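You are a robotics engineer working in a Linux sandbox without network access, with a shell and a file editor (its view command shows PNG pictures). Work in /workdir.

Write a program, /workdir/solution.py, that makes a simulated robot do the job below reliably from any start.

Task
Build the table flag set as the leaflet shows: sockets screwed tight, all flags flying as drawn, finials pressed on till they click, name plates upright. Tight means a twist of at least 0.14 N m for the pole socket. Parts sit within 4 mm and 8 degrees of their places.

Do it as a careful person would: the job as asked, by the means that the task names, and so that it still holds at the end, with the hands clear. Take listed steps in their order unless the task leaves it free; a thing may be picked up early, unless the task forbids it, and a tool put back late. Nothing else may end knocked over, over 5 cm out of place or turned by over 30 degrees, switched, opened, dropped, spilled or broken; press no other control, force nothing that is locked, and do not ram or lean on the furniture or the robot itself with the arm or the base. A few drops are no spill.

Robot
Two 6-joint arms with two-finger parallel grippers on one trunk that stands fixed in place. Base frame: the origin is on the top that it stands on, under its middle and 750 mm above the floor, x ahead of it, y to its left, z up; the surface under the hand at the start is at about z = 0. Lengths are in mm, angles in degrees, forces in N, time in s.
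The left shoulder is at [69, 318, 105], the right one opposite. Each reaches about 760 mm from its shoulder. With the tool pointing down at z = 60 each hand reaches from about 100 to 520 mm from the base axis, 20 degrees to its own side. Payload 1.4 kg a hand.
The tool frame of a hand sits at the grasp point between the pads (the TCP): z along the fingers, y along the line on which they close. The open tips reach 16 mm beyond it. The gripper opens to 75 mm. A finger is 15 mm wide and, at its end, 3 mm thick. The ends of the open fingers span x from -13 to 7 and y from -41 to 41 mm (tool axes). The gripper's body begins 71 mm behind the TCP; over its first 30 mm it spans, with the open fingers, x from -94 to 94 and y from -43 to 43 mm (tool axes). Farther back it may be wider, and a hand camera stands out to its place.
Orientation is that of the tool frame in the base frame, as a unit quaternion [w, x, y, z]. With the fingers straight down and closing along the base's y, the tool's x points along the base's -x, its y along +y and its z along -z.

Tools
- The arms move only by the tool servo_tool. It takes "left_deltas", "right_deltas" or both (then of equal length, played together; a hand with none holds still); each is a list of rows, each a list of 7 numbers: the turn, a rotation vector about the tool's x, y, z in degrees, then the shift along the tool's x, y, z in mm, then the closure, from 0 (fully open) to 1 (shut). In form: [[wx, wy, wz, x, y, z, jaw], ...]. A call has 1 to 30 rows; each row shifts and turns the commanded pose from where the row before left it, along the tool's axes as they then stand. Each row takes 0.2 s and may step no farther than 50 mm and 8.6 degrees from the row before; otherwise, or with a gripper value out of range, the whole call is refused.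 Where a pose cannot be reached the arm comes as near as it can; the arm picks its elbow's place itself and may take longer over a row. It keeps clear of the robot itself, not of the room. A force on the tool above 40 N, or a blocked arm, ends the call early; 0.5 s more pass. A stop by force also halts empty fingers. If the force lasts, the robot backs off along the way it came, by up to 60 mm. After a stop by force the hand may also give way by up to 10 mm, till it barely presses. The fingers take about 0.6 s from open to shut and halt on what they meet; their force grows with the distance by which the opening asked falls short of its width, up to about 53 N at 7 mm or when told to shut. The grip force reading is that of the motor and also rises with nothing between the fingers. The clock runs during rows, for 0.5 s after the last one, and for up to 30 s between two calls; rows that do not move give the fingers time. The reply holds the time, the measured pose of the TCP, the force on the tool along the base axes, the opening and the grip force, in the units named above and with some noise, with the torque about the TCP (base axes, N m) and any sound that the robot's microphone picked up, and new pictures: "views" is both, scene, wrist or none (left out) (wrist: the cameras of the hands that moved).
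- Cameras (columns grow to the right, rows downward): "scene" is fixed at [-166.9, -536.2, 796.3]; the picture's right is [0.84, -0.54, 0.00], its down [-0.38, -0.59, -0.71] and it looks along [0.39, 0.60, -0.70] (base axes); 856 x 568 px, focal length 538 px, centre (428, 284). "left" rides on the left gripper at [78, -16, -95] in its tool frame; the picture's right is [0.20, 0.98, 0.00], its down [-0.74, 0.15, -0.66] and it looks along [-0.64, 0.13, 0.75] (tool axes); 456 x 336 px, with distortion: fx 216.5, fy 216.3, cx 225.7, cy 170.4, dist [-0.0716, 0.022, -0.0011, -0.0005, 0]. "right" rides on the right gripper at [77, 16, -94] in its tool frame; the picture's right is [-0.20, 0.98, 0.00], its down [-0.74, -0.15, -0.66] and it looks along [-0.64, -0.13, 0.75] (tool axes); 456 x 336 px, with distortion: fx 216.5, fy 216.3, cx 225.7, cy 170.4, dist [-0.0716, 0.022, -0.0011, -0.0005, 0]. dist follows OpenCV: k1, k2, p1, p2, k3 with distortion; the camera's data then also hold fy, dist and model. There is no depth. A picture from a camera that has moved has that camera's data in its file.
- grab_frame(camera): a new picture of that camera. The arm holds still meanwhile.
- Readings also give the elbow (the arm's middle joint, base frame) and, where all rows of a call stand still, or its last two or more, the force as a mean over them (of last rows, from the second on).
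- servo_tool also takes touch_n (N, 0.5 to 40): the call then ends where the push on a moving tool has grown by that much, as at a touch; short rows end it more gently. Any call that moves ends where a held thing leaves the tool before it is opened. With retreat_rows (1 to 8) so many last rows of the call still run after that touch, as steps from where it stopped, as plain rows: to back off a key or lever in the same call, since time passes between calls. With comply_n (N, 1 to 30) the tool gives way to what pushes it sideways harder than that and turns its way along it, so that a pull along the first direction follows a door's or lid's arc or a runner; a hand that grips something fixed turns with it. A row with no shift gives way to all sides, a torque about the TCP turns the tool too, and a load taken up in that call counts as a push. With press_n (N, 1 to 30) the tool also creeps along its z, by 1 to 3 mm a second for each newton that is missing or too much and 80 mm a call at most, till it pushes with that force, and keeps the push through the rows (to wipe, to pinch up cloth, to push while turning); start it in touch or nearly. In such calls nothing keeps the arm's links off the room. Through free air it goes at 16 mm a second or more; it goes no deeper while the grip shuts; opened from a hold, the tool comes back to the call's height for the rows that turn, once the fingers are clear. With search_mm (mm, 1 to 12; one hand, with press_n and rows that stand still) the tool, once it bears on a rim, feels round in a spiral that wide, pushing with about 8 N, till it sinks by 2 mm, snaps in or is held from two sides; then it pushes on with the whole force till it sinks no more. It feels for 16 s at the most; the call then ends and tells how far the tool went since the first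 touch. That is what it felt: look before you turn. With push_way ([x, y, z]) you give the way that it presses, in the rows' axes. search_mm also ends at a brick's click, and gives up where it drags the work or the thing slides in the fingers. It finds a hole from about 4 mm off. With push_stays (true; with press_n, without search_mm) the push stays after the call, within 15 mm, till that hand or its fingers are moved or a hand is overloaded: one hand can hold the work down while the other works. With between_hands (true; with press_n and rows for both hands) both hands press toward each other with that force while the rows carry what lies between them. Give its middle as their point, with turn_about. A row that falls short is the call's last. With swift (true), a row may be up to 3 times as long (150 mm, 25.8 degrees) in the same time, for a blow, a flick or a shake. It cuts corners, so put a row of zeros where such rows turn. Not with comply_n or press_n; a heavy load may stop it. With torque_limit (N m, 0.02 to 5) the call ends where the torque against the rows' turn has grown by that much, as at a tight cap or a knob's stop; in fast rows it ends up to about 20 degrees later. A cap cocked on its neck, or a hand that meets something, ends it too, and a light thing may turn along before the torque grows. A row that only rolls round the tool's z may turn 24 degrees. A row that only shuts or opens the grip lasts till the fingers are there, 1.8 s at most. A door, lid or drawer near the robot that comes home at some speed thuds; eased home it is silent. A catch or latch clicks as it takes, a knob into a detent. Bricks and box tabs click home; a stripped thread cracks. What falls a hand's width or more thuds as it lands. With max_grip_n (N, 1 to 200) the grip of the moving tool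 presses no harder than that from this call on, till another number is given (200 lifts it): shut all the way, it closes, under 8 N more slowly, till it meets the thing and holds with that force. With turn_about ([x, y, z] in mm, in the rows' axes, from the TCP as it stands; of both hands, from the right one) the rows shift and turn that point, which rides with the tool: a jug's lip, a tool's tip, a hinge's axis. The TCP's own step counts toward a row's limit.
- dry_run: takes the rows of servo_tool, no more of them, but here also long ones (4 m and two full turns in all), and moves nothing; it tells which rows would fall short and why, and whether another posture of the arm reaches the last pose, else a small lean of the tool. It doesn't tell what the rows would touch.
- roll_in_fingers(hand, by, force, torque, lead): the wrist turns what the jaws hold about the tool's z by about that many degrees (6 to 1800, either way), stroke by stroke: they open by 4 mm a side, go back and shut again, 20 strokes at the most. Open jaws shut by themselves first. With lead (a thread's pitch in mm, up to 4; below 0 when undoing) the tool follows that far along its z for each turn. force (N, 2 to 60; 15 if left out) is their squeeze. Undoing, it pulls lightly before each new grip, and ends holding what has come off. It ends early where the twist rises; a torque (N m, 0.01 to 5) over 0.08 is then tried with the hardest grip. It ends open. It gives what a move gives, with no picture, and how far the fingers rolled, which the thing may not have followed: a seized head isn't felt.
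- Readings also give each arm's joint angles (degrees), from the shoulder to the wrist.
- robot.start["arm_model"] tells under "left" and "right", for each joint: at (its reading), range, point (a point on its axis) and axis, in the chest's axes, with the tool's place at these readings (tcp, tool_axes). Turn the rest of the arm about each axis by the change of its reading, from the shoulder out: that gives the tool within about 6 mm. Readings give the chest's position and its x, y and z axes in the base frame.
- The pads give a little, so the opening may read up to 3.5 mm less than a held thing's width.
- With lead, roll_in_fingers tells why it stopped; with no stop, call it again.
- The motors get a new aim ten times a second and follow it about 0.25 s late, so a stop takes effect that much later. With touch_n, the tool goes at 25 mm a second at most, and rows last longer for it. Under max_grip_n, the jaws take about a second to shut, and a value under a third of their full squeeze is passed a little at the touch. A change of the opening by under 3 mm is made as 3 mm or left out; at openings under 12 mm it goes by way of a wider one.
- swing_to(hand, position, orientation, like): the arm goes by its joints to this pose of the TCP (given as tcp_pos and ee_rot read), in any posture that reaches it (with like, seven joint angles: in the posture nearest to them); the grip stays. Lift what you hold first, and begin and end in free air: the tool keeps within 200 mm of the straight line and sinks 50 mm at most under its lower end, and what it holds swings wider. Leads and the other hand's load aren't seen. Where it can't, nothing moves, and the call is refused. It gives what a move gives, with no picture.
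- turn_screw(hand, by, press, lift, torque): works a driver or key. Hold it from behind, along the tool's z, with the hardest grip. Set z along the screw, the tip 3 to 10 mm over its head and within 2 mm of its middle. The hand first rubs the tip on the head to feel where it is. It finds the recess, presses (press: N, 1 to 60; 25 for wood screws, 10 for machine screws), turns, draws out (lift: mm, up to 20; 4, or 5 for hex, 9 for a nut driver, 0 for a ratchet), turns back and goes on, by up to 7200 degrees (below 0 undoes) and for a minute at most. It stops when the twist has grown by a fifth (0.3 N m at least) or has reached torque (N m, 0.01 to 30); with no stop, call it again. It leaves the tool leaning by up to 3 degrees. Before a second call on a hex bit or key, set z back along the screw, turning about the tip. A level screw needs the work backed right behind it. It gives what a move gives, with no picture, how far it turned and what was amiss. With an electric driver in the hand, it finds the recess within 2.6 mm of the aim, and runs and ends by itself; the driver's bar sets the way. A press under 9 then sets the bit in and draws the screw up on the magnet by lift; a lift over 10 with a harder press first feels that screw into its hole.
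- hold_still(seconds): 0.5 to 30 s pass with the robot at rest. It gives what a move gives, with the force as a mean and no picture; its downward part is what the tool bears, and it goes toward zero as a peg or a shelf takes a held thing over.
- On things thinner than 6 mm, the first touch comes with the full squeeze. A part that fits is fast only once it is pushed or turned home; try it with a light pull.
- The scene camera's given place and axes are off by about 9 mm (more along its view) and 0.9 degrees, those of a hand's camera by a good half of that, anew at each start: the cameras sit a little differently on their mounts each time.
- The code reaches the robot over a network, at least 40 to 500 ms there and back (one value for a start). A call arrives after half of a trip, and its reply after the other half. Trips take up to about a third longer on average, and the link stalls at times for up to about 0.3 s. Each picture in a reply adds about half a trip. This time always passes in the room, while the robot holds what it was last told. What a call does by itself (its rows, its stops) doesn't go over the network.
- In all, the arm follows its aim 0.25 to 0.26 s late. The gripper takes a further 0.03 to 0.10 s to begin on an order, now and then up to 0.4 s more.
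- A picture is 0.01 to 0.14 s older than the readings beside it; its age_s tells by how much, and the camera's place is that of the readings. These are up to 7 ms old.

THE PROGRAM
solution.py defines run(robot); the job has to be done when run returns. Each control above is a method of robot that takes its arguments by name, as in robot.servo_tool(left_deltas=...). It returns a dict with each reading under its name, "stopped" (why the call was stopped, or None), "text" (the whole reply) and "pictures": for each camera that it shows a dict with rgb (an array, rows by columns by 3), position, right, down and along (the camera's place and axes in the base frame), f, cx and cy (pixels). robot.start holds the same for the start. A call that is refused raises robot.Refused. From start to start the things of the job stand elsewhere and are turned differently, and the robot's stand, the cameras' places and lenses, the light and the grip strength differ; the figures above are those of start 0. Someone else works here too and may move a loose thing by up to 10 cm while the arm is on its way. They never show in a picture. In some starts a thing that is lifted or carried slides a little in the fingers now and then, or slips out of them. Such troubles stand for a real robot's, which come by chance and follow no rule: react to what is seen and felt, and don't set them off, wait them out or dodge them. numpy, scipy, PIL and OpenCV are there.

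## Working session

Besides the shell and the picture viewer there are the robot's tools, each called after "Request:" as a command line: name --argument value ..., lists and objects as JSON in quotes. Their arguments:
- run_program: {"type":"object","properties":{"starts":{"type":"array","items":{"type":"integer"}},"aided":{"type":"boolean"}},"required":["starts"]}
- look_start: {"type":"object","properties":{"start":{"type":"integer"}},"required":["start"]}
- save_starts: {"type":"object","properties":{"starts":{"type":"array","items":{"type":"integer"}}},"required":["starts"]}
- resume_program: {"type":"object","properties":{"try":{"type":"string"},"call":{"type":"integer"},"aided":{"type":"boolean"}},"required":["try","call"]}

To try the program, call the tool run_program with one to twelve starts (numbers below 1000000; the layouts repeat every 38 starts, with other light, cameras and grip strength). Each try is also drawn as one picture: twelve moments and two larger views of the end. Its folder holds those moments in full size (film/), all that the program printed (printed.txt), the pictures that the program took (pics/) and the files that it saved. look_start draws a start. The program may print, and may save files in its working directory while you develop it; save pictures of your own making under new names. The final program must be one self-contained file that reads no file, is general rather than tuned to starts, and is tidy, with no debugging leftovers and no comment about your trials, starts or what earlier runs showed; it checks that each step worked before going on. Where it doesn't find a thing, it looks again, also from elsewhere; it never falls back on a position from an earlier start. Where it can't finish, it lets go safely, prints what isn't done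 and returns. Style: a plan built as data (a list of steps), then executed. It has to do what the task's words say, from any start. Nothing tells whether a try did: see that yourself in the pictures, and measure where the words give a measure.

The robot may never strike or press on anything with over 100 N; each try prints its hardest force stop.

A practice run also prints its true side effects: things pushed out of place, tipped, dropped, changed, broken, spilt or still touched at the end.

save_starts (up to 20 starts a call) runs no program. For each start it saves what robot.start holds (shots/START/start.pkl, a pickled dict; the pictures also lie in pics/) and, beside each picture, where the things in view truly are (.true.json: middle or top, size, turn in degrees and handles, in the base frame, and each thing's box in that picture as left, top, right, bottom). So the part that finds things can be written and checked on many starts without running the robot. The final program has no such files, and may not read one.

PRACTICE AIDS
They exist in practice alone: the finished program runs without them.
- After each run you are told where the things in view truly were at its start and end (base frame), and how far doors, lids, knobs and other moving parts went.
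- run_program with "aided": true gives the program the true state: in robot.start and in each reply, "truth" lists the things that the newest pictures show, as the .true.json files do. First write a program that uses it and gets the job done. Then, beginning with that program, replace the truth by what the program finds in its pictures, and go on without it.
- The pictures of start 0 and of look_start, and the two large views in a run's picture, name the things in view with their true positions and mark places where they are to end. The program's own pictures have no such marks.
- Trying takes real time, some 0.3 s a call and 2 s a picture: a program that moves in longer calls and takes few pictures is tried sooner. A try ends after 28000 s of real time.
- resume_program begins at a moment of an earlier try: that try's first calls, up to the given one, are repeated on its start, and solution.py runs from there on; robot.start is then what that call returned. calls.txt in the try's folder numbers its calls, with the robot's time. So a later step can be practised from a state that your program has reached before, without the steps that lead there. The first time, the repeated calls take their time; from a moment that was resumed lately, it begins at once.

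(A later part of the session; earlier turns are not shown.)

```bash
cd /workdir && cat > t101.py <<'EOF'
from vv import *
ims=[]
for run,c,name in (('041_start63',969,'Germany plate'),('040_start75',1201,'Germany plate'),('040_start75',1311,'Germany plate'),('040_start75',1083,'China plate'),('041_start77',843,'China plate'),('041_start75',1094,'Germany plate')):
    cs=calls(run); i=cs.index(c)
    for c in cs[i-1:i+2]:
        v=vload(run,c); t=next(t for t in v.things if t.kind.name==name)
        ims.append(shot(v,t.middle(),70,260,[t],f'{run[-2:]} {c}'))
cv2.imwrite('v/a.png',mont(ims,6))
EOF
python t101.py; sed -n 1,269p src/d_vision.py
```

```text
# ---------------------------------------------------------------- pictures

FOCAL, CENTRE, FRAME = 240.0, np.array([279.5, 205.5]), (560, 412)


def straighten(picture):
    """A hand camera's picture without its distortion, and which of its pixels are real."""
    lens = np.array([[picture["f"], 0, picture["cx"]], [0, picture.get("fy", picture["f"]), picture["cy"]], [0, 0, 1]])
    ideal = np.array([[FOCAL, 0, CENTRE[0]], [0, FOCAL, CENTRE[1]], [0, 0, 1]])
    u, v = cv2.initUndistortRectifyMap(lens, np.array(picture.get("dist", [0.0] * 5)), None, ideal, FRAME, cv2.CV_32FC1)
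    rgb = np.ascontiguousarray(picture["rgb"])
    real = (u > 1) & (u < rgb.shape[1] - 2) & (v > 1) & (v < rgb.shape[0] - 2)
    return cv2.remap(rgb, u, v, cv2.INTER_CUBIC, borderMode=cv2.BORDER_REPLICATE), real


def sample(image, pixels):
    """The image's values at pixels (rows x columns x 2), 0 outside it."""
    return cv2.remap(image, pixels.astype(np.float32), None, cv2.INTER_LINEAR)


def to_pixels(points):
    return np.where(points[..., 2:] > 15, points[..., :2] / np.maximum(points[..., 2:], 15) * FOCAL + CENTRE, -9)


def to_rays(pixels):
    return np.concatenate([(pixels - CENTRE) / FOCAL, np.ones(pixels.shape[:-1] + (1,))], -1)


class View:
    """A picture with the camera's pose and the pieces of the robot that may hide things in it."""
    sway = 0.6  # how far the camera may be from its place

    def __init__(self, picture):
        self.rgb, self.real = straighten(picture)

    def place(self, tool, camera, gains):
        self.tool, self.camera, self.gains, self.maps = tool, camera, np.float32(gains), {}
        self.covers = gripper_pieces(tool, self.width)
        self.open = np.uint8(255) * self.open_area(2)

    def moved(self, change, sway):
        """The same view with the camera moved, and known to be within sway of there."""
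        other = copy.copy(self)
        other.tool, other.camera, other.sway = change @ self.tool, change @ self.camera, sway
        other.covers = [(solid, change @ T) for solid, T in self.covers]
        return other

    def without(self, things):
        """The same view, with no say about the pixels that these things explain."""
        other = copy.copy(self)
        other.open = np.uint8(255) * self.open_area(1, [piece for thing in things for piece in thing.pieces()]) & self.open
        return other

    def behind(self, arm):
        """The same view, with the other arm's hand in it."""
        other = copy.copy(self)
        other.covers = self.covers + gripper_pieces(arm.tool, arm.width)
        other.open = np.uint8(255) * other.open_area(2)
        return other

    def showing(self, earlier):
        """The same view with an earlier picture from nearly the same place, warped and brightened to cover this one."""
        here, there = (cv2.cvtColor(each.rgb, cv2.COLOR_RGB2GRAY) for each in (self, earlier))
        points = cv2.goodFeaturesToTrack(here, 300, 0.002, 6, mask=self.open)
        tracked = cv2.calcOpticalFlowPyrLK(here, there, points, None, winSize=(13, 13), maxLevel=2)[0]
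        warp = cv2.findHomography(tracked, points, cv2.RANSAC, 0.6)[0] if len(points) > 20 else None
        rgb = earlier.rgb if warp is None else cv2.warpPerspective(earlier.rgb, warp, FRAME, flags=cv2.INTER_CUBIC, borderMode=cv2.BORDER_REPLICATE)
        other = copy.copy(self)
        other.rgb, other.maps = np.float32(rgb * np.median(((self.rgb + 5.0) / (rgb + 5.0))[self.open > 0], 0)), {}
        return other

    def votes(self, colour, pixels):
        """For each pixel a vote from -1 to 1 on the colour, and how much say it has."""
        if colour not in self.maps:
            self.maps[colour] = np.uint8(255 * likeness(self.rgb * self.gains, colour))
        say = sample(self.open, pixels) / np.float32(255)
        return (sample(self.maps[colour], pixels) / np.float32(127.5) - 1) * say, say

    def pixels(self, points):
        return to_pixels(carry(inverse(self.camera), points))

    def shows(self, points):
        """The share of the points that lie in the open part of the picture."""
        return sample(self.open, self.pixels(points)[None]).mean() / 255

    def paint(self, canvas, solid, T, value=1, corner=(0, 0)):
        """Fills the piece's shape in a canvas whose first pixel is the picture's pixel corner."""
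        corners = carry(inverse(self.camera) @ T, solid.corners)
        if corners[:, 2].max() > 25:
            flat = to_pixels(corners if corners[:, 2].min() >= 20 else clip_near(corners)) - corner
            cv2.fillConvexPoly(canvas, cv2.convexHull(np.round(flat * 8).astype(np.int32)), value, shift=3)

    def open_area(self, margin, blockers=()):
        """The pixels that show the room, at least margin from the robot and the blockers."""
        hidden = (~self.real).astype(np.uint8)
        for solid, T in self.covers + list(blockers):
            self.paint(hidden, solid, T)
        return cv2.dilate(hidden, np.ones((2 * margin + 1,) * 2, np.uint8)) == 0

    def depth(self, rays, blockers=()):
        """The depth at which each ray meets the robot or one of the blockers, given as (solid, pose)."""
        nearest = np.full(rays.shape[:-1], np.inf)
        ways = unit(rays.reshape(-1, 3))
        for solid, T in self.covers + list(blockers):
            eye = inverse(T) @ self.camera
            towards = (solid.middle - eye[:3, 3]) @ eye[:3, :3]
            if (ways @ towards).max() > np.sqrt(max(towards @ towards - solid.radius ** 2, 0)) - 1e-6 or length(towards) < solid.radius:
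                nearest = np.minimum(nearest, solid.entry(eye[:3, 3], rays @ eye[:3, :3].T))
        return nearest


@dataclass
class Outline:
    """Points on a thing's outline in one view, and the picture's edges that lie across each."""
    points: np.ndarray
    pixels: np.ndarray
    normals: np.ndarray
    piece: np.ndarray
    edges: np.ndarray = None
    strengths: np.ndarray = None


def trace(solids, T, view, blockers):
    """The part of the outline of solids at pose T that the view can show."""
    to_camera = inverse(view.camera) @ T
    found = []
    for index, solid in enumerate(solids):
        corners = carry(to_camera, solid.corners)
        if solid.colour is None or corners[:, 2].max() < 25:
            continue
        if corners[:, 2].min() < 20:
            corners = clip_near(corners)
        ring = corners[cv2.convexHull(to_pixels(corners).astype(np.float32), returnPoints=False)[:, 0]]
        flat = to_pixels(ring)
        sides = np.roll(flat, -1, 0) - flat
        ends = np.cumsum(length(sides))
        along = np.arange(0.7, ends[-1], np.clip(ends[-1] / 60, 1.5, 7))
        side = np.searchsorted(ends, along)
        share = (1 - (ends[side] - along) / length(sides[side]))[:, None]
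        pixels = flat[side] + share * sides[side]
        depth = 1 / ((1 - share) / ring[side, 2:] + share / np.roll(ring, -1, 0)[side, 2:])
        found.append(np.column_stack([pixels, depth, unit(sides[side])[:, ::-1] * (1, -1), np.full(len(side), index)]))
    found = np.concatenate(found + [np.zeros((0, 6))])
    found = found[(np.abs(found[:, :2] - CENTRE) < CENTRE - 3).all(1)]
    found = found[view.real[found[:, 1].astype(int), found[:, 0].astype(int)]]
    pixels, depth, normals, piece = found[:, :2], found[:, 2], found[:, 3:5], found[:, 5].astype(int)
    rays = to_rays(np.stack([pixels + 2.5 * normals, pixels - 2.5 * normals, pixels + 0.8 * normals]))
    keep = np.ones(len(found), bool)
    eye = inverse(to_camera)
    for index, solid in enumerate(solids):
        alike = np.array([other.colour == solid.colour != "rim" for other in solids])[piece]
        keep &= (solid.entry(eye[:3, 3], rays[2] @ eye[:3, :3].T) >= np.where(alike, np.inf, depth - 0.5)) | (piece == index)
    if keep.any():
        keep &= (view.depth(rays[:2], blockers) > depth - 2).all(0)
    return Outline(carry(eye, rays_at(pixels, depth)[keep]), pixels[keep], normals[keep], piece[keep])


def rays_at(pixels, depth):
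    return to_rays(pixels) * depth[:, None]


def clip_near(corners, near=20.0):
    """The corners of what is left of a convex piece beyond the camera's near plane."""
    front, behind = corners[corners[:, 2] >= near][:, None], corners[corners[:, 2] < near][None]
    cuts = front + (behind - front) * (front[..., 2:] - near) / (front[..., 2:] - behind[..., 2:])
    return np.concatenate([front[:, 0], cuts.reshape(-1, 3)])


def find_edges(outline, solids, view, reach):
    """Notes the four likeliest edges across each outline point, weighed by the colours beside them."""
    steps = np.arange(-reach - 3, reach + 3.1, 0.5)
    across = outline.pixels[:, None] + outline.normals[:, None] * steps[:, None]
    along = outline.normals[:, None, ::-1] * (0.8, -0.8)
    profile = sum(sample(view.rgb, across + k * along).astype(np.float32) for k in (-1, 0, 1)) / 3
    slope = length(profile[:, 7:-5] - profile[:, 5:-7])
    level = length(profile[:, 6:-6]) + 60
    strength = slope / (slope + 0.06 * level)
    colours = np.array([solid.colour or "" for solid in solids])[outline.piece]
    for colour in set(colours) & set(COLOURS):
        rows = colours == colour
        share = likeness(profile[rows] * view.gains, colour)
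        inside, outside = np.maximum(share[:, :-12], share[:, 3:-9]), (share[:, 12:] + share[:, 10:-2]) / 2
        strength[rows] *= (0.12 + 0.88 * inside) * (1 - (0 if colour == "pale" else 0.8) * outside)
    before, here, after = slope[:, :-2], slope[:, 1:-1], slope[:, 2:]
    peaks = np.where((here > before) & (here >= after), strength[:, 1:-1], 0)
    places = steps[7:-7] + 0.25 * (before - after) / np.minimum(before + after - 2 * here, -1e-6)
    best = np.argsort(-peaks, 1)[:, :4]
    outline.strengths = np.take_along_axis(peaks, best, 1)
    outline.edges = np.where(outline.strengths > 0, np.take_along_axis(places, best, 1), 0)


def outline_motion(outline, T, view, centre):
    """How far each outline point moves across its edge (pixels) for each part of a nudge of T round the centre."""
    world = carry(T, outline.points)
    local = carry(inverse(view.camera), world)
    pull = np.column_stack([outline.normals, -(outline.normals * local[:, :2]).sum(1) / local[:, 2]])
    pull = (pull * FOCAL / local[:, 2:]) @ view.camera[:3, :3].T
    return np.column_stack([pull, np.radians(np.cross(world - centre, pull))])


@dataclass
class Fit:
    pose: np.ndarray
    support: float = 0.0
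    count: int = 0
    spread: np.ndarray = None


def fit_outline(solids, start, views, slack, blockers=(), reaches=(6, 3, 2), prior=None, pivot=(0, 0, 0)):
    """Moves solids from the start pose till their outline lies on the pictures' edges.

    slack is how far (mm and degrees, outer axes, round the pivot) the pose may be from the prior.
    The fit's support is the share of the outline that lies on an edge."""
    T, prior, about = start, start if prior is None else prior, shift(*pivot)
    weights = np.concatenate([1 / np.asarray(slack, float) ** 2, np.repeat([1 / view.sway ** 2 for view in views], 3)])
    state, result = np.zeros(len(weights)), Fit(start, spread=np.asarray(slack, float))
    for reach in reaches:
        rows, edges, strengths = [], [], []
        for k, view in enumerate(views):
            outline = trace(solids, T, view, blockers)
            if len(outline.points) < 4:
                continue
            find_edges(outline, solids, view, reach + (1 if len(views) > 1 else 0))
            motion = outline_motion(outline, T, view, (T @ about)[:3, 3])
            rows.append(np.zeros((len(motion), len(weights))))
            rows[-1][:, :6], rows[-1][:, 6 + 3 * k:9 + 3 * k] = motion, motion[:, :3]
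            edges.append(outline.edges)
            strengths.append(outline.strengths)
        if not rows:
            return Fit(T, spread=result.spread)
        rows, edges, strengths = map(np.concatenate, (rows, edges, strengths))
        away = np.concatenate([offset(T @ about, prior @ about), np.zeros(3 * len(views))])
        state[:6] = 0
        for blur in np.geomspace(reach / 1.6, max(0.45, reach / 5), 6):
            belief = strengths * np.exp(-0.5 * ((edges - (rows @ state)[:, None]) / blur) ** 2)
            trust = belief.sum(1) / (belief.sum(1) + 0.15)
            target = (belief * edges).sum(1) / (belief.sum(1) + 1e-9)
            weighted = rows.T * (trust / (1.5 * blur) ** 2)
            normal = weighted @ rows + np.diag(weights)
            state = np.linalg.solve(normal, weighted @ target - weights * away)
        T = nudge(T @ about, state[:6]) @ inverse(about)
        close = (strengths * np.exp(-0.5 * ((edges - (rows @ state)[:, None]) / 0.8) ** 2)).max(1)
        result = Fit(T, float(np.minimum(close / 0.45, 1).mean()), len(rows), np.sqrt(np.diag(np.linalg.inv(normal))[:6]))
    return result


def best_shift(solids, T, views, reach):
    """The pose moved, by up to reach and without turning, to where the outline of the solids lies best on the views' edges."""
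    steps = np.arange(-reach, reach + 0.1, reach / 20)
    moves = np.column_stack(grid(steps, steps, steps))
    worth = -0.06 * (length(moves) / reach) ** 2
    for view in views:
        bare = copy.copy(view)
        bare.covers = []
        outline = trace(solids, T, bare, ())
        if len(outline.points) > 8:
            middle = carry(T, outline.points).mean(0)
            slides = view.pixels(middle + moves) - view.pixels([middle])
            span = int(min(np.abs(slides).max(), 40)) + 1
            pixels = outline.pixels[:, None] + np.column_stack(grid(*[np.arange(-span, span + 1)] * 2))[:, ::-1]
            across, along = (length(sample(view.rgb, pixels + way[:, None]).astype(np.float32) - sample(view.rgb, pixels - way[:, None]))
                             for way in (0.8 * outline.normals, outline.normals[:, ::-1] * (0.8, -0.8)))
            slope = np.maximum(across - along, 0)
            votes = (slope / (slope + 0.08 * (length(sample(view.rgb, pixels).astype(np.float32)) + 60)) - 0.2) * sample(view.open, pixels) / 255
            scores = cv2.dilate(np.float32(votes.mean(0).reshape(2 * span + 1, -1)), np.ones((1 + 2 * (len(views) > 1),) * 2, np.uint8))
            worth += sample(cv2.GaussianBlur(scores, (0, 0), 0.6), (slides + span).reshape(len(steps), -1, 2)).ravel()
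    return shift(*moves[worth.argmax()]) @ T
```

View /workdir/v/a.png

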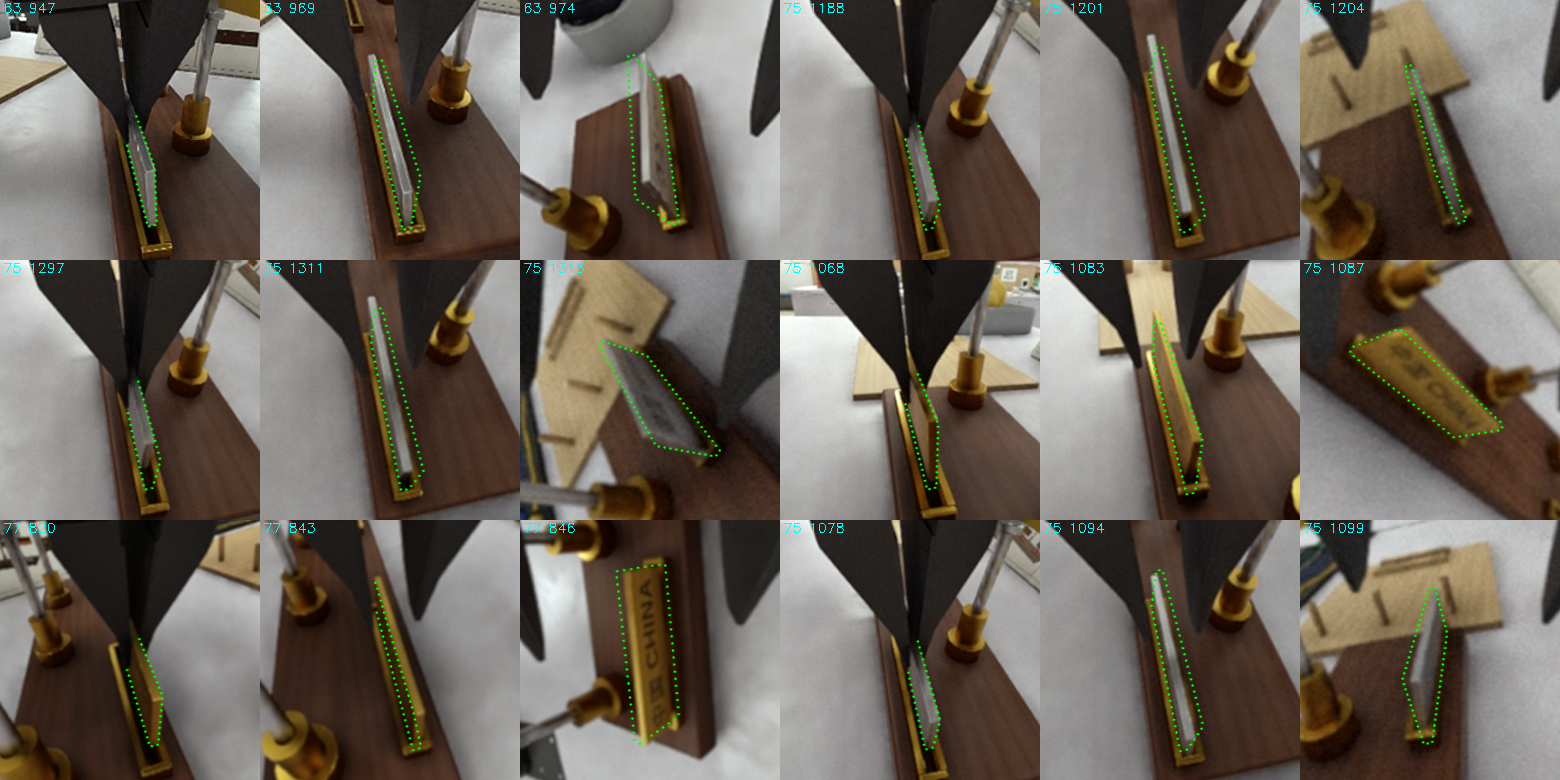

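```bash
cd /workdir && wc -l src/*.py && cat src/r_plates.py
```

```text
   156 src/a_geometry.py
   159 src/b_shapes.py
    30 src/c_colours.py
   269 src/d_vision.py
   177 src/e_calibration.py
   240 src/f_arm.py
   109 src/g_planning.py
    51 src/h_parts.py
   273 src/h_search.py
   202 src/i_cell.py
   148 src/j_moves.py
    78 src/k_stock.py
   533 src/l_handling.py
   185 src/m_fitting.py
   105 src/n_sockets.py
   205 src/o_poles.py
   248 src/p_flags.py
    57 src/q_finials.py
    70 src/r_plates.py
   100 src/s_plan.py
  3395 total


# ---------------------------------------------------------------- name plates

PLATE_GRIPS = Grips(PLATES[0], 3.8, 18, 45, lambda x, height, tilt, depth: (x / 25) ** 2 + (tilt / 50) ** 2,
                    (-28, -14, 0, 14, 28), [25], (0, 180), np.arange(-80, 81, 10), [8])
EDGE_GRIPS = Grips(PLATES[0], 34.2, 48, 30, lambda x, height, tilt, depth: np.where(height * tilt > 0, 8, np.inf) + ((abs(height) - 28) / 8) ** 2 + abs(abs(tilt) - 90) / 7 + (depth - 13.6) / 2,
                   [0], both_ways((21, 27, 33)), (0, 180), both_ways(range(76, 105, 7)), (13.6, 14.4, 15.2), shift(z=17.1) @ turn(X, 90) @ turn(Y, 90), press=2.5)
PLATE_SEATED = 22.0
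DIP = 7.0  # degrees by which a plate's first corner goes ahead
LEVELLING = ((2, DIP), (2, 4), (2, 1), (1, -1, 2), (1, -1, -2), (0, 0))  # mm on toward the slot's end, degrees of dip and of yaw


def plate_errand(cell, plate, k):
    back, half_turn = grid((0, 3, 5.5, 8, 11), (0, 180))
    goals = seat(cell, SLOTS[k], SLOT_TOP) @ turn(X, back) @ shift(z=PLATE_SEATED - SLOT_TOP) @ turn(Z, half_turn)

    def move(arm, grips, grasps, costs):
        if grips is EDGE_GRIPS:
            return any_grip(arm, grips, grasps, costs)
        return cheapest_move(cell, arm, plate, grips, grasps, costs, goals, (back / 6) ** 2, LIFT)

    return Errand(plate, (PLATE_GRIPS, EDGE_GRIPS), LIFT, move, [(plate.kind.rests[0], [0])])


def fetch_plate(cell, k):
    """Gets a name plate into a fit grip. One that lies flat is lifted by its edges, and the other hand takes it by its faces."""
    plate = cell.all(PLATES[k])[0]
    errand = plate_errand(cell, plate, k)
    if not next_move(cell, errand, plate, 0):
        fly_flag(cell, 2 * k, 15, 50)  # its cloth may be in the hand's way; the last step swings it home
    move = fetch(cell, plate.kind, plate_errand, k)
    if move.grips is PLATE_GRIPS:
        return move
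    meet(cell, move.arm, Errand(plate, [PLATE_GRIPS], 0, lambda *option: errand.move(*option) or any_grip(*option[:3], option[3] + 10)))
    hand_over(cell, move.arm)
    return fetch_plate(cell, k)


def stand_plate(cell, k):
    """Dips one corner of a name plate into its slot, slides it to the slot's end, and lowers the other corner."""
    if (PLATES[k], k) in cell.mounted:
        return check_seat(cell, PLATES[k], k)
    move = fetch_plate(cell, k)
    arm, plate, level = move.arm, move.arm.held, inverse(cell.base.pose) @ move.goal
    corner = np.sign((arm.grasp @ arm.build.camera)[X, 3]) * np.array([45, 0, 0])

    def dipped(along, angle, yaw=0):
        return cell.base.pose @ level @ shift(*corner + along * unit(corner)) @ turn(Z, yaw) @ turn(Y, np.sign(corner[X]) * angle) @ shift(*-corner)

    move.goal = dipped(-8, DIP)
    Insertion(cell, move, cell.base, SLOT_TOP - PLATE_SEATED, (5, 1.3), 6).run()
    level = level @ shift(y=carry(inverse(dipped(0, 0)) @ plate.pose, [corner])[0, Y])
    for slide in (6, 10, 13):
        push(arm, 0, shift(z=3) @ dipped(slide, DIP) @ arm.grasp)
        end = (carry(inverse(dipped(0, 0)) @ plate.pose, [corner])[0] - corner) @ unit(corner)
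        print("    slid", slide, end, offset(arm.tool, dipped(0, 0) @ arm.grasp))
        for along, *angles in LEVELLING:
            push(arm, 7, dipped(end + along, *angles) @ arm.grasp, max_grip_n=20)
            print("    pushed to", (along, *angles), offset(arm.tool, dipped(0, 0) @ arm.grasp), arm.width)
        proud = arm.tool[2, 3] - (dipped(0, 0) @ arm.grasp)[2, 3]
        if proud < 1:
            break
    if proud > 3:
        raise Trouble(f"the {plate.kind.name} doesn't go down into its slot")
    push(arm, 0)
    let_go(arm)
    plate.pose, cell.mounted[plate.kind, k] = seat(cell, SLOTS[k], PLATE_SEATED), plate
    withdraw(arm)
    check_seat(cell, plate.kind, k, arm.look())
```

```bash
cd /workdir && cat src/m_fitting.py && cat src/i_cell.py
```

```text
# ---------------------------------------------------------------- bringing a part into its seat

HOVER = 3.0


def seat(cell, place, height):
    return cell.base.pose @ shift(*place, height)


def sight_base(cell, views, point):
    """Sets the base, with all that is on it, to where the views show it near a point."""
    seen = sight_stand(cell, cell.base, views, point)
    if seen.support < 0.45:
        cell.lost.add(cell.base)
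        raise Trouble("the base has moved")
    if seen.support > 0:
        move_along(cell, cell.base, seen.pose)


def by_base(cell, view, point):
    """The view, moved so that it shows the base where that is taken to be."""
    seen = sight_stand(cell, cell.base, [view], point)
    return view.moved(cell.base.pose @ inverse(seen.pose), 0.4) if seen.support > 0.45 else view


def check_seat(cell, kind, k, view=None):
    """Makes sure from two sides that a part is in its seat. One that is found elsewhere counts as loose again."""
    part = cell.mounted[kind, k]
    in_base = inverse(cell.base.pose) @ part.pose

    def misplaced(seen):
        rises = carry(seen, kind.corners)[:, Z] - carry(cell.base.pose @ in_base, kind.corners)[:, Z]
        print("    in seat?", kind.name, rises.max(), (inverse(cell.base.pose @ in_base) @ seen)[:3, 3])
        return np.abs(rises).max() > 4.5 or length((inverse(cell.base.pose @ in_base) @ seen)[:2, 3]) > 5

    if view:
        sight_base(cell, [view], part.pose[:3, 3])
        views = [view, by_base(cell, cell.look_at(part.pose[:3, 3] + 35 * UP, 180, skip=[part], square_to=view, elevation=40), part.pose[:3, 3])]
        seen = fit_thing(kind, part.pose, views, cell.others(part), (1.5, 1.5, 2, 3, 3, 3), (5, 3, 2))
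        print(f"    seat support {seen.support:.2f}")
        if seen.support > 0.65 and not misplaced(seen.pose):
            return
    views, found = locate(cell, part), part.pose
    if length(found[:3, 3] - (cell.base.pose @ in_base)[:3, 3]) < 30:
        sight_base(cell, views, found[:3, 3])
    part.pose = found if misplaced(found) else cell.base.pose @ in_base
    if misplaced(found):
        del cell.mounted[kind, k]
        raise Trouble(f"the {kind.name} is not in its seat")


def sight_top(top, views, part):
    """Sets the top of a pole to where the views show it under a held part; tells whether they fix its place."""
    start = best_shift(top.kind.drawn, top.pose, [view.without([part]) for view in views], 12)
    fit = fit_outline(top.kind.drawn, start, views, (2, 2, 2, 1, 1, 0.1), part.pieces(), (3, 2, 2))
    print(f"    top seen {fit.support:.2f} n {fit.count}", fit.pose[:3, 3] - top.pose[:3, 3], fit.spread[:3], "from foot", fit.pose[:3, 3] - part.pose[:3, 3])
    if fit.support > 0.5:
        top.pose, top.support = pose(top.pose[:3, :3], fit.pose[:3, 3]), fit.support
    return fit.support > 0.5 and fit.spread[:2].max() < 0.7


def likeliest_spot(misses, capture, sight_line):
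    """Where a hole most likely is, from its supposed place, after the part has met its rim at these spots.

    The flatter the camera's line of sight, the less it tells about the distance."""
    steps = np.arange(-8, 8.1, 0.25)
    spots, along = np.dstack(np.meshgrid(steps, steps)), unit(sight_line[:2])
    stretch = np.clip(1.3 * length(sight_line[:2]) / abs(sight_line[Z]), 1, 2.5)
    belief = (1 + (length(spots - (spots @ along)[..., None] * along * (1 - 1 / stretch)) / 2) ** 2) ** -2.5
    for miss in misses:
        belief *= 1 - 0.92 * np.exp(-length((spots - miss) / capture) ** 4)
    return spots.reshape(-1, 2)[cv2.GaussianBlur(belief, (0, 0), sigmaX=2 * capture[0], sigmaY=2 * capture[1]).argmax()]


class Insertion:
    """Feels the held part into a hole or onto a pin of the target, whose rim lies that high above the move's goal.

    capture is how far off the part may be along the target's x and y, and probe how far below the rim it is sent."""

    def __init__(self, cell, move, target, rim, capture, probe):
        self.cell, self.arm, self.part, self.target, self.capture, self.probe = cell, move.arm, move.arm.held, target, np.array(capture), probe
        self.at_rim, self.aside = inverse(target.pose) @ move.goal @ shift(z=rim), np.zeros(2)

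    def tool(self, height):
        return self.target.pose @ shift(*self.aside, height) @ self.at_rim @ self.arm.grasp

    def place(self, T=None):
        """Where the part, or another pose, is from the part's place on the rim."""
        return (inverse(self.target.pose) @ (self.part.pose if T is None else T))[:3, 3] - self.at_rim[:3, 3]

    def line_up(self, height, tries):
        return self.arm.line_up(self.tool(height), -UP, 0.45 * self.capture.min(), tries, inverse(self.arm.grasp)[:3, 3])

    def sight_base(self, views):
        sight_base(self.cell, views, (self.target.pose @ self.at_rim)[:3, 3])

    def arrive(self):
        self.cell.go(self.arm, self.arm.postures(self.tool(HOVER + 14)))
        if self.target is self.cell.base:
            self.sight_base([check_grip(self.arm)])

    def take_sight(self, helped):
        """Looks where the target lies under the part, and gives the line of sight.

        If help is asked for, or the hand's own camera looks too flatly, the other hand looks on from the side."""
        cell, arm, target, on_base = self.cell, self.arm, self.target, self.target is self.cell.base
        self.line_up(HOVER + 4 * (not on_base), 1)
        views = [check_grip(arm)]
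        sight_line = self.place(views[0].camera)
        for _ in range(2):
            views += side_views(cell, arm, views) if helped or not on_base or unit(sight_line)[Z] < 0.5 else []
            if len(views) > 1:
                fit_grasp(arm, views)
                arm.taken = arm.grasp
            if on_base:
                self.sight_base(views)
            if on_base or sight_top(target, views, self.part):
                break
        if not on_base and not target.support > 0.5:
            cell.lost.add(min(cell.all(POLE), key=lambda pole: pole.distance(target.pose[None, :3, 3])))
            raise Trouble("the top of the pole is not to be seen")
        return UP if len(views) > 1 else sight_line

    def peck(self):
        """Lowers the part, shaking it a little if it stands on the rim, and tells whether it went in."""
        arm, probe, above = self.arm, self.probe, self.place()
        arm.glide(shift(z=-above[Z] - probe) @ arm.tool, 3)
        first = self.place()
        if self.place()[Z] > -0.55 * probe:
            arm.servo(arm.aim + SHAKE)
        if -0.15 * probe > self.place()[Z] > -0.55 * probe:
            push(arm, 4)
        print("    peck", self.aside, "above", above, "reached", first, self.place(), arm.force)
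        return self.place()[Z] < -0.55 * probe and length(self.place()[:2] / (self.capture + 6)) < 1

    def run(self):
        arm = self.arm
        self.part.failed += (self.tool(0),)
        self.arrive()
        for series in range(4):
            self.aside, misses = np.zeros(2), []
            arm.renew_aim(120)
            sight_line = self.take_sight(series > 0)
            for _ in range(2 + series if self.target is self.cell.base else 1 + series // 2):
                self.aside = likeliest_spot(misses, self.capture, sight_line)
                if self.line_up(HOVER, 4) > 3:
                    arm.stale = np.inf
                else:
                    misses.append(self.place()[:2])
                    if self.peck():
                        return
                arm.glide(shift(z=HOVER + 9 - self.place()[Z]) @ arm.tool, 5)
                if arm.stale == np.inf:
                    break
        raise Trouble(f"the {self.part.kind.name} doesn't find its seat")


def push(arm, force, at=None, **options):
    """Bears straight down with a force, where the tool is or at another pose, shaking the joints so that all of it comes through."""
    posture = arm.joints if at is None else arm.postures(at)
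    aim = (arm.read if at is None else arm.build.read_joints(posture, 0)) + arm.push_offset(posture, force)
    aims = np.concatenate([np.linspace(arm.aim, aim, int(np.abs(aim - arm.aim).max() / 2) + 4)[1:], aim + 0.6 * SHAKE])
    if force and arm.first_short(aims) is not None or arm.drive(aims, **options):
        arm.shunned.append(posture)
        raise Trouble(f"the {arm.name} arm can't bear down in that posture")


def lower(arm, rest, rim, drop, **options):
    """Slides the held part from a rim that high straight down to the height of a pose, or so near it that it may drop the rest."""
    top, height = arm.tool, rest[2, 3]
    for _ in range(8):
        left = arm.held.pose[2, 3] - height
        goal = shift(z=arm.tool[2, 3] - top[2, 3] - min(left + 2, 22)) @ top
        arm.glide(goal, 4, **options)
        if arm.tool[2, 3] - goal[2, 3] > 5 and arm.held.pose[2, 3] - height < rim - 14:
            arm.servo(arm.aim + SHAKE)
        print("    lower", arm.held.pose[2, 3] - height, offset(arm.tool, top), arm.force, arm.reply[arm.name + "_grasp_force"], arm.width)
        if length(offset(arm.tool, top)[:2]) > 3.9:
            raise Trouble(f"the {arm.held.kind.name} goes down beside its seat")
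        if left < 20 or arm.tool[2, 3] - goal[2, 3] > 8:
            break
    if arm.held.pose[2, 3] - height > drop:
        raise Trouble(f"the {arm.held.kind.name} sticks on its way down")


# ---------------------------------------------------------------- the work cell

# Joint angles of the left arm; the right arm takes them mirrored.
PARKED = (30, -25, 85, 70, 0, 0)
SURVEY = ((42, -41, 109, 82, 9, 39), (63, -22, 107, 71, -5, 91), (2, -12, 104, 81, -37, 80), (-57, -21, 107, 74, -23, 103),
          (-35, 22, 62, 62, 15, 35), (-35, -25, 105, 75, 0, -15), (-66, 34, 34, 76, -41, -102), (-50, 1, 121, -13, -29, -101),
          (-62, -3, 92, 60, -6, -100), (-56, -33, 105, 79, -2, -93), (0, -35, 105, 80, 0, 0), (5, 5, 80, 66, -8, -30),
          (9, -11, 102, 80, 34, -104), (70, -16, 111, 72, 46, -97))
MAST = obstacle("mast", [Solid([(x + dx, y, z) for x, z in ((0, 0), (0, 80), (-330, 620)) for dx in (-45, 45) for y in (-45, 45)])])
FEET = [obstacle("arm foot", [box((-40, 40), (-102, 102), (0, 20))], shift(60, 300 * side)) for side in SIDES.values()]
UNSEEN = obstacle("room not yet seen", [box((215, 600), (130, 900), (0, 185)), box((140, 600), (-900, 900), (0, 120)),
                                     Solid([(x, y, z) for y in (-500, 600) for x, z in ((455, 0), (540, 330), (800, 0), (800, 330))])])


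def mirrored(posture, side):
    return np.array(posture, float) * (side, 1, 1, 1, side, side)


class Cell:
    """Both arms and what is known to stand around them."""

    def __init__(self, robot):
        self.robot = robot
        self.arms = [Arm(robot, name) for name in SIDES]
        self.things = [MAST, *FEET, UNSEEN]
        self.busy, self.views, self.bare = None, [], None
        self.zones = []  # room that the arms keep out of for the time being
        self.mounted = {}  # the parts that are on the base, by their kind and place
        self.lost, self.troubles = set(), 0  # the things that seem to have moved; the troubles of the step at hand
        self.rng = np.random.default_rng(1)

    def other(self, arm):
        return self.arms[1 - self.arms.index(arm)]

    def space(self, arm, hand=None, skip=(), beside=None):
        """The arm's room once the other arm is parked, unless that one is busy where it is, or is taken to be in the posture beside."""
        other = self.other(arm)
        things = [thing for thing in self.things + self.zones if thing not in (*skip, *arm.load(), *other.load())]
        if beside is None:
            beside = other.joints if other is self.busy else mirrored(PARKED, other.side)
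        return Space(arm, things, other, beside, arm.hand(max(arm.width, arm.opening)) if hand is None else hand, skip)

    def free_arms(self):
        return [arm for arm in self.arms if arm.held is None]

    def holder(self, thing):
        return next((arm for arm in self.arms if arm.held is thing), None)

    def all(self, *kinds):
        return [thing for thing in self.things if thing.kind in kinds]

    @property
    def base(self):
        return self.all(BASE)[0]

    def loose(self, *kinds):
        """The parts of these kinds that are not yet on the base."""
        return [thing for thing in self.all(*kinds) if thing not in self.mounted.values()]

    def others(self, *but):
        return [thing for thing in self.things if thing not in but and thing is not UNSEEN]

    def park(self, arm):
        posture = mirrored(PARKED, arm.side)
        if np.abs(arm.joints - posture).max() > 7:
            self.take_route(arm, self.space(arm, beside=self.other(arm).joints), posture)

    def go(self, arm, posture, opening=None):
        """Takes an arm to a posture through free air. The fingers go to the opening on the way; where room is short, they travel narrow."""
        if self.other(arm) is not self.busy:
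            self.park(self.other(arm))
        if opening is None or abs(opening - arm.width) < 3:
            return self.take_route(arm, self.space(arm), posture, opening)
        both = self.space(arm, np.concatenate([arm.hand(max(opening, arm.width)), arm.hand(min(opening, arm.width))[:2 * len(FINGER_BALLS)]]))
        if both.clearance([arm.joints, posture]).min() > 10:
            return self.take_route(arm, both, posture, opening)
        if opening < arm.width:
            arm.set_opening(opening)
        self.take_route(arm, self.space(arm), posture)
        if opening != arm.opening:
            arm.set_opening(opening)

    def take_route(self, arm, space, posture, opening=None):
        """Moves an arm by a free way. One that has lost its aim gets into the open first; where it won't follow, the way is planned anew."""
        for _ in range(6):
            if space.clearance(arm.joints)[0] > 8:
                arm.renew_aim(200)
            stops = space.route(arm.joints, posture)
            if stops is None:
                break
            if arm.stale == np.inf:
                line = np.linspace(arm.joints, stops[0], 30)
                stops = [line[np.r_[space.clearance(line[:-1]) > 11, True].argmax()]]
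            arm.opening = arm.opening if opening is None else opening
            if arm.travel(stops) and np.allclose(stops[-1], posture):
                return
        raise Trouble(f"the {arm.name} arm finds no free way")

    def rise(self, arm):
        """Takes an arm straight up out of whatever stands round it, before anything has been seen."""
        start = arm.tool
        outward = np.cross(unit((start[:3, 3] - arm.build.root[:3, 3]) * (1, 1, 0)), UP)
        tools = np.array([nudge(start, np.r_[(z - start[2, 3]) * UP, outward * np.interp(z, (start[2, 3], 145, 250), (0, 3, 36))])
                          for z in np.linspace(start[2, 3], 250, 9)[1:]])
        path = arm.solve(tools)
        arm.opening = OPENING
        arm.follow(path[np.isfinite(path).all(1)])
        arm.renew_aim()

    def calibrate(self):
        """Looks round with both hands, finds how the arms truly stand, and gives the points of the room that were matched."""
        for arm in self.arms:
            self.rise(arm)
        views = []
        for arm in self.arms:
            own = []
            for posture in SURVEY:
                self.go(arm, mirrored(posture, arm.side))
                own.append(arm.look())
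            arm.build = Build(arm.side, find_mount(arm.side, own))
            for view in own:
                arm.place_view(view)
            views += own
        builds, points, miss = fit_builds([arm.build for arm in self.arms], views)
        print(f"arms calibrated on {len(points)} points, {miss:.2f} pixels off")
        for arm, build in zip(self.arms, builds):
            arm.build = build
            arm.gains = table_gains([arm.place_view(view) for view in views if view.side == arm.side])
        self.views = views
        self.change_frame(np.eye(4))
        return points

    def change_frame(self, change, things=()):
        for arm in self.arms:
            arm.build.root = change @ arm.build.root
            for view in self.views:
                if view.side == arm.side:
                    arm.place_view(view)
        for thing in things:
            thing.pose = change @ thing.pose

    def sight_lines(self, eyes, point, skip=()):
        """Which of the eyes have a free line of sight to the point."""
        free, pieces = np.ones(len(eyes), bool), [piece for thing in self.others(*skip) for piece in thing.pieces()]
        if self.busy:
            pieces += gripper_pieces(self.busy.tool, self.busy.width)
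            balls = np.concatenate([self.busy.body(self.busy.joints), moved_balls(self.busy.tool, gripper_balls(self.busy.side, 0)[2 * len(FINGER_BALLS):])])
            for share in np.linspace(0.2, 1, 9):
                free &= (length((point + share * (eyes - point))[:, None] - balls[:, :3]) > balls[:, 3] + 12).all(1)
        for solid, T in pieces:
            start = carry(inverse(T), [point])[0]
            if solid.distance(start) > 1:
                free &= solid.entry(start, carry(inverse(T), eyes) - start) > 1
        return free

    def look_at(self, point, distance, skip=(), apart_from=(), square_to=None, elevation=55, rate=None):
        """A picture of a point from about that distance, from another side than some views, or square to one.

        rate(arm, postures) gives further costs."""
        choices = []
        for arm in [arm for arm in self.arms if arm is not self.busy]:
            count = 6000 if rate else 1500
            swing = np.degrees(np.arctan2(*(point - arm.build.root[:3, 3])[1::-1]))
            pitch, tip, roll, out, across, farther = self.rng.uniform((75, -65, -110, -75, -25, 0.85), (205, 65, 110, -35, 25, 1.5), (count, 6)).T
            tools = turn(Z, swing) @ turn(Y, pitch) @ turn(X, tip) @ turn(Z, roll)
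            eye = arm.build.camera[:3, 3]
            ways = unit(np.column_stack([out, across * 0.6, np.full(count, 45.0)]) + (45, 0, 0) - eye)
            rays = np.einsum("nij,nj->ni", tools[:, :3, :3], ways)
            eyes = point - rays * distance * farther[:, None]
            tools[:, :3, 3] = eyes - tools[:, :3, :3] @ eye
            postures = arm.solve(tools)
            costs = (np.abs(postures - arm.joints).max(1) / 60 + 3 * np.abs(farther - 1)
                     + np.abs(np.degrees(np.arcsin(-rays[:, 2])) - elevation) / 25)
            for view in apart_from:
                costs += 4 * ramp(rays @ unit(point - view.camera[:3, 3]), 0.6, 1)
            if square_to is not None:
                costs += 6 * (rays @ unit(point - square_to.camera[:3, 3])) ** 2
            good = np.flatnonzero((arm.leeway(postures) > 3) & self.sight_lines(eyes, point, skip))
            if rate and len(good):
                costs[good] += rate(arm, postures[good])
            good = cheap_first(good, costs[good], 250)[0]
            if len(good):
                good = good[self.space(arm, None if arm.held else arm.hand(OPENING)).clearance(postures[good]) > TRAVEL_MARGIN]
            choices += [(costs[k], arm, postures[k]) for k in good[:2]]
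        for _, arm, posture in sorted(choices, key=lambda choice: choice[0]):
            try:
                self.go(arm, posture, None if arm.held else OPENING)
                return arm.look()
            except Trouble as trouble:
                print(trouble)
        raise Unseen("no camera gets to see the place")


def table_gains(views):
    """The factors that make the table top neutral grey in one camera's pictures."""
    spots = np.column_stack(grid(np.arange(110, 450, 12), np.arange(-600, 600, 12), [0]))
    colours = np.concatenate([sample(view.rgb, pixels[None])[0] for view in views
                              for pixels in [to_pixels(carry(inverse(view.camera), spots))]]).astype(float)
    colours = colours[(colours.min(1) > 70) & (colours[:, 2] > 0.78 * colours[:, 0])]
    return 150 / np.median(colours, 0)
```

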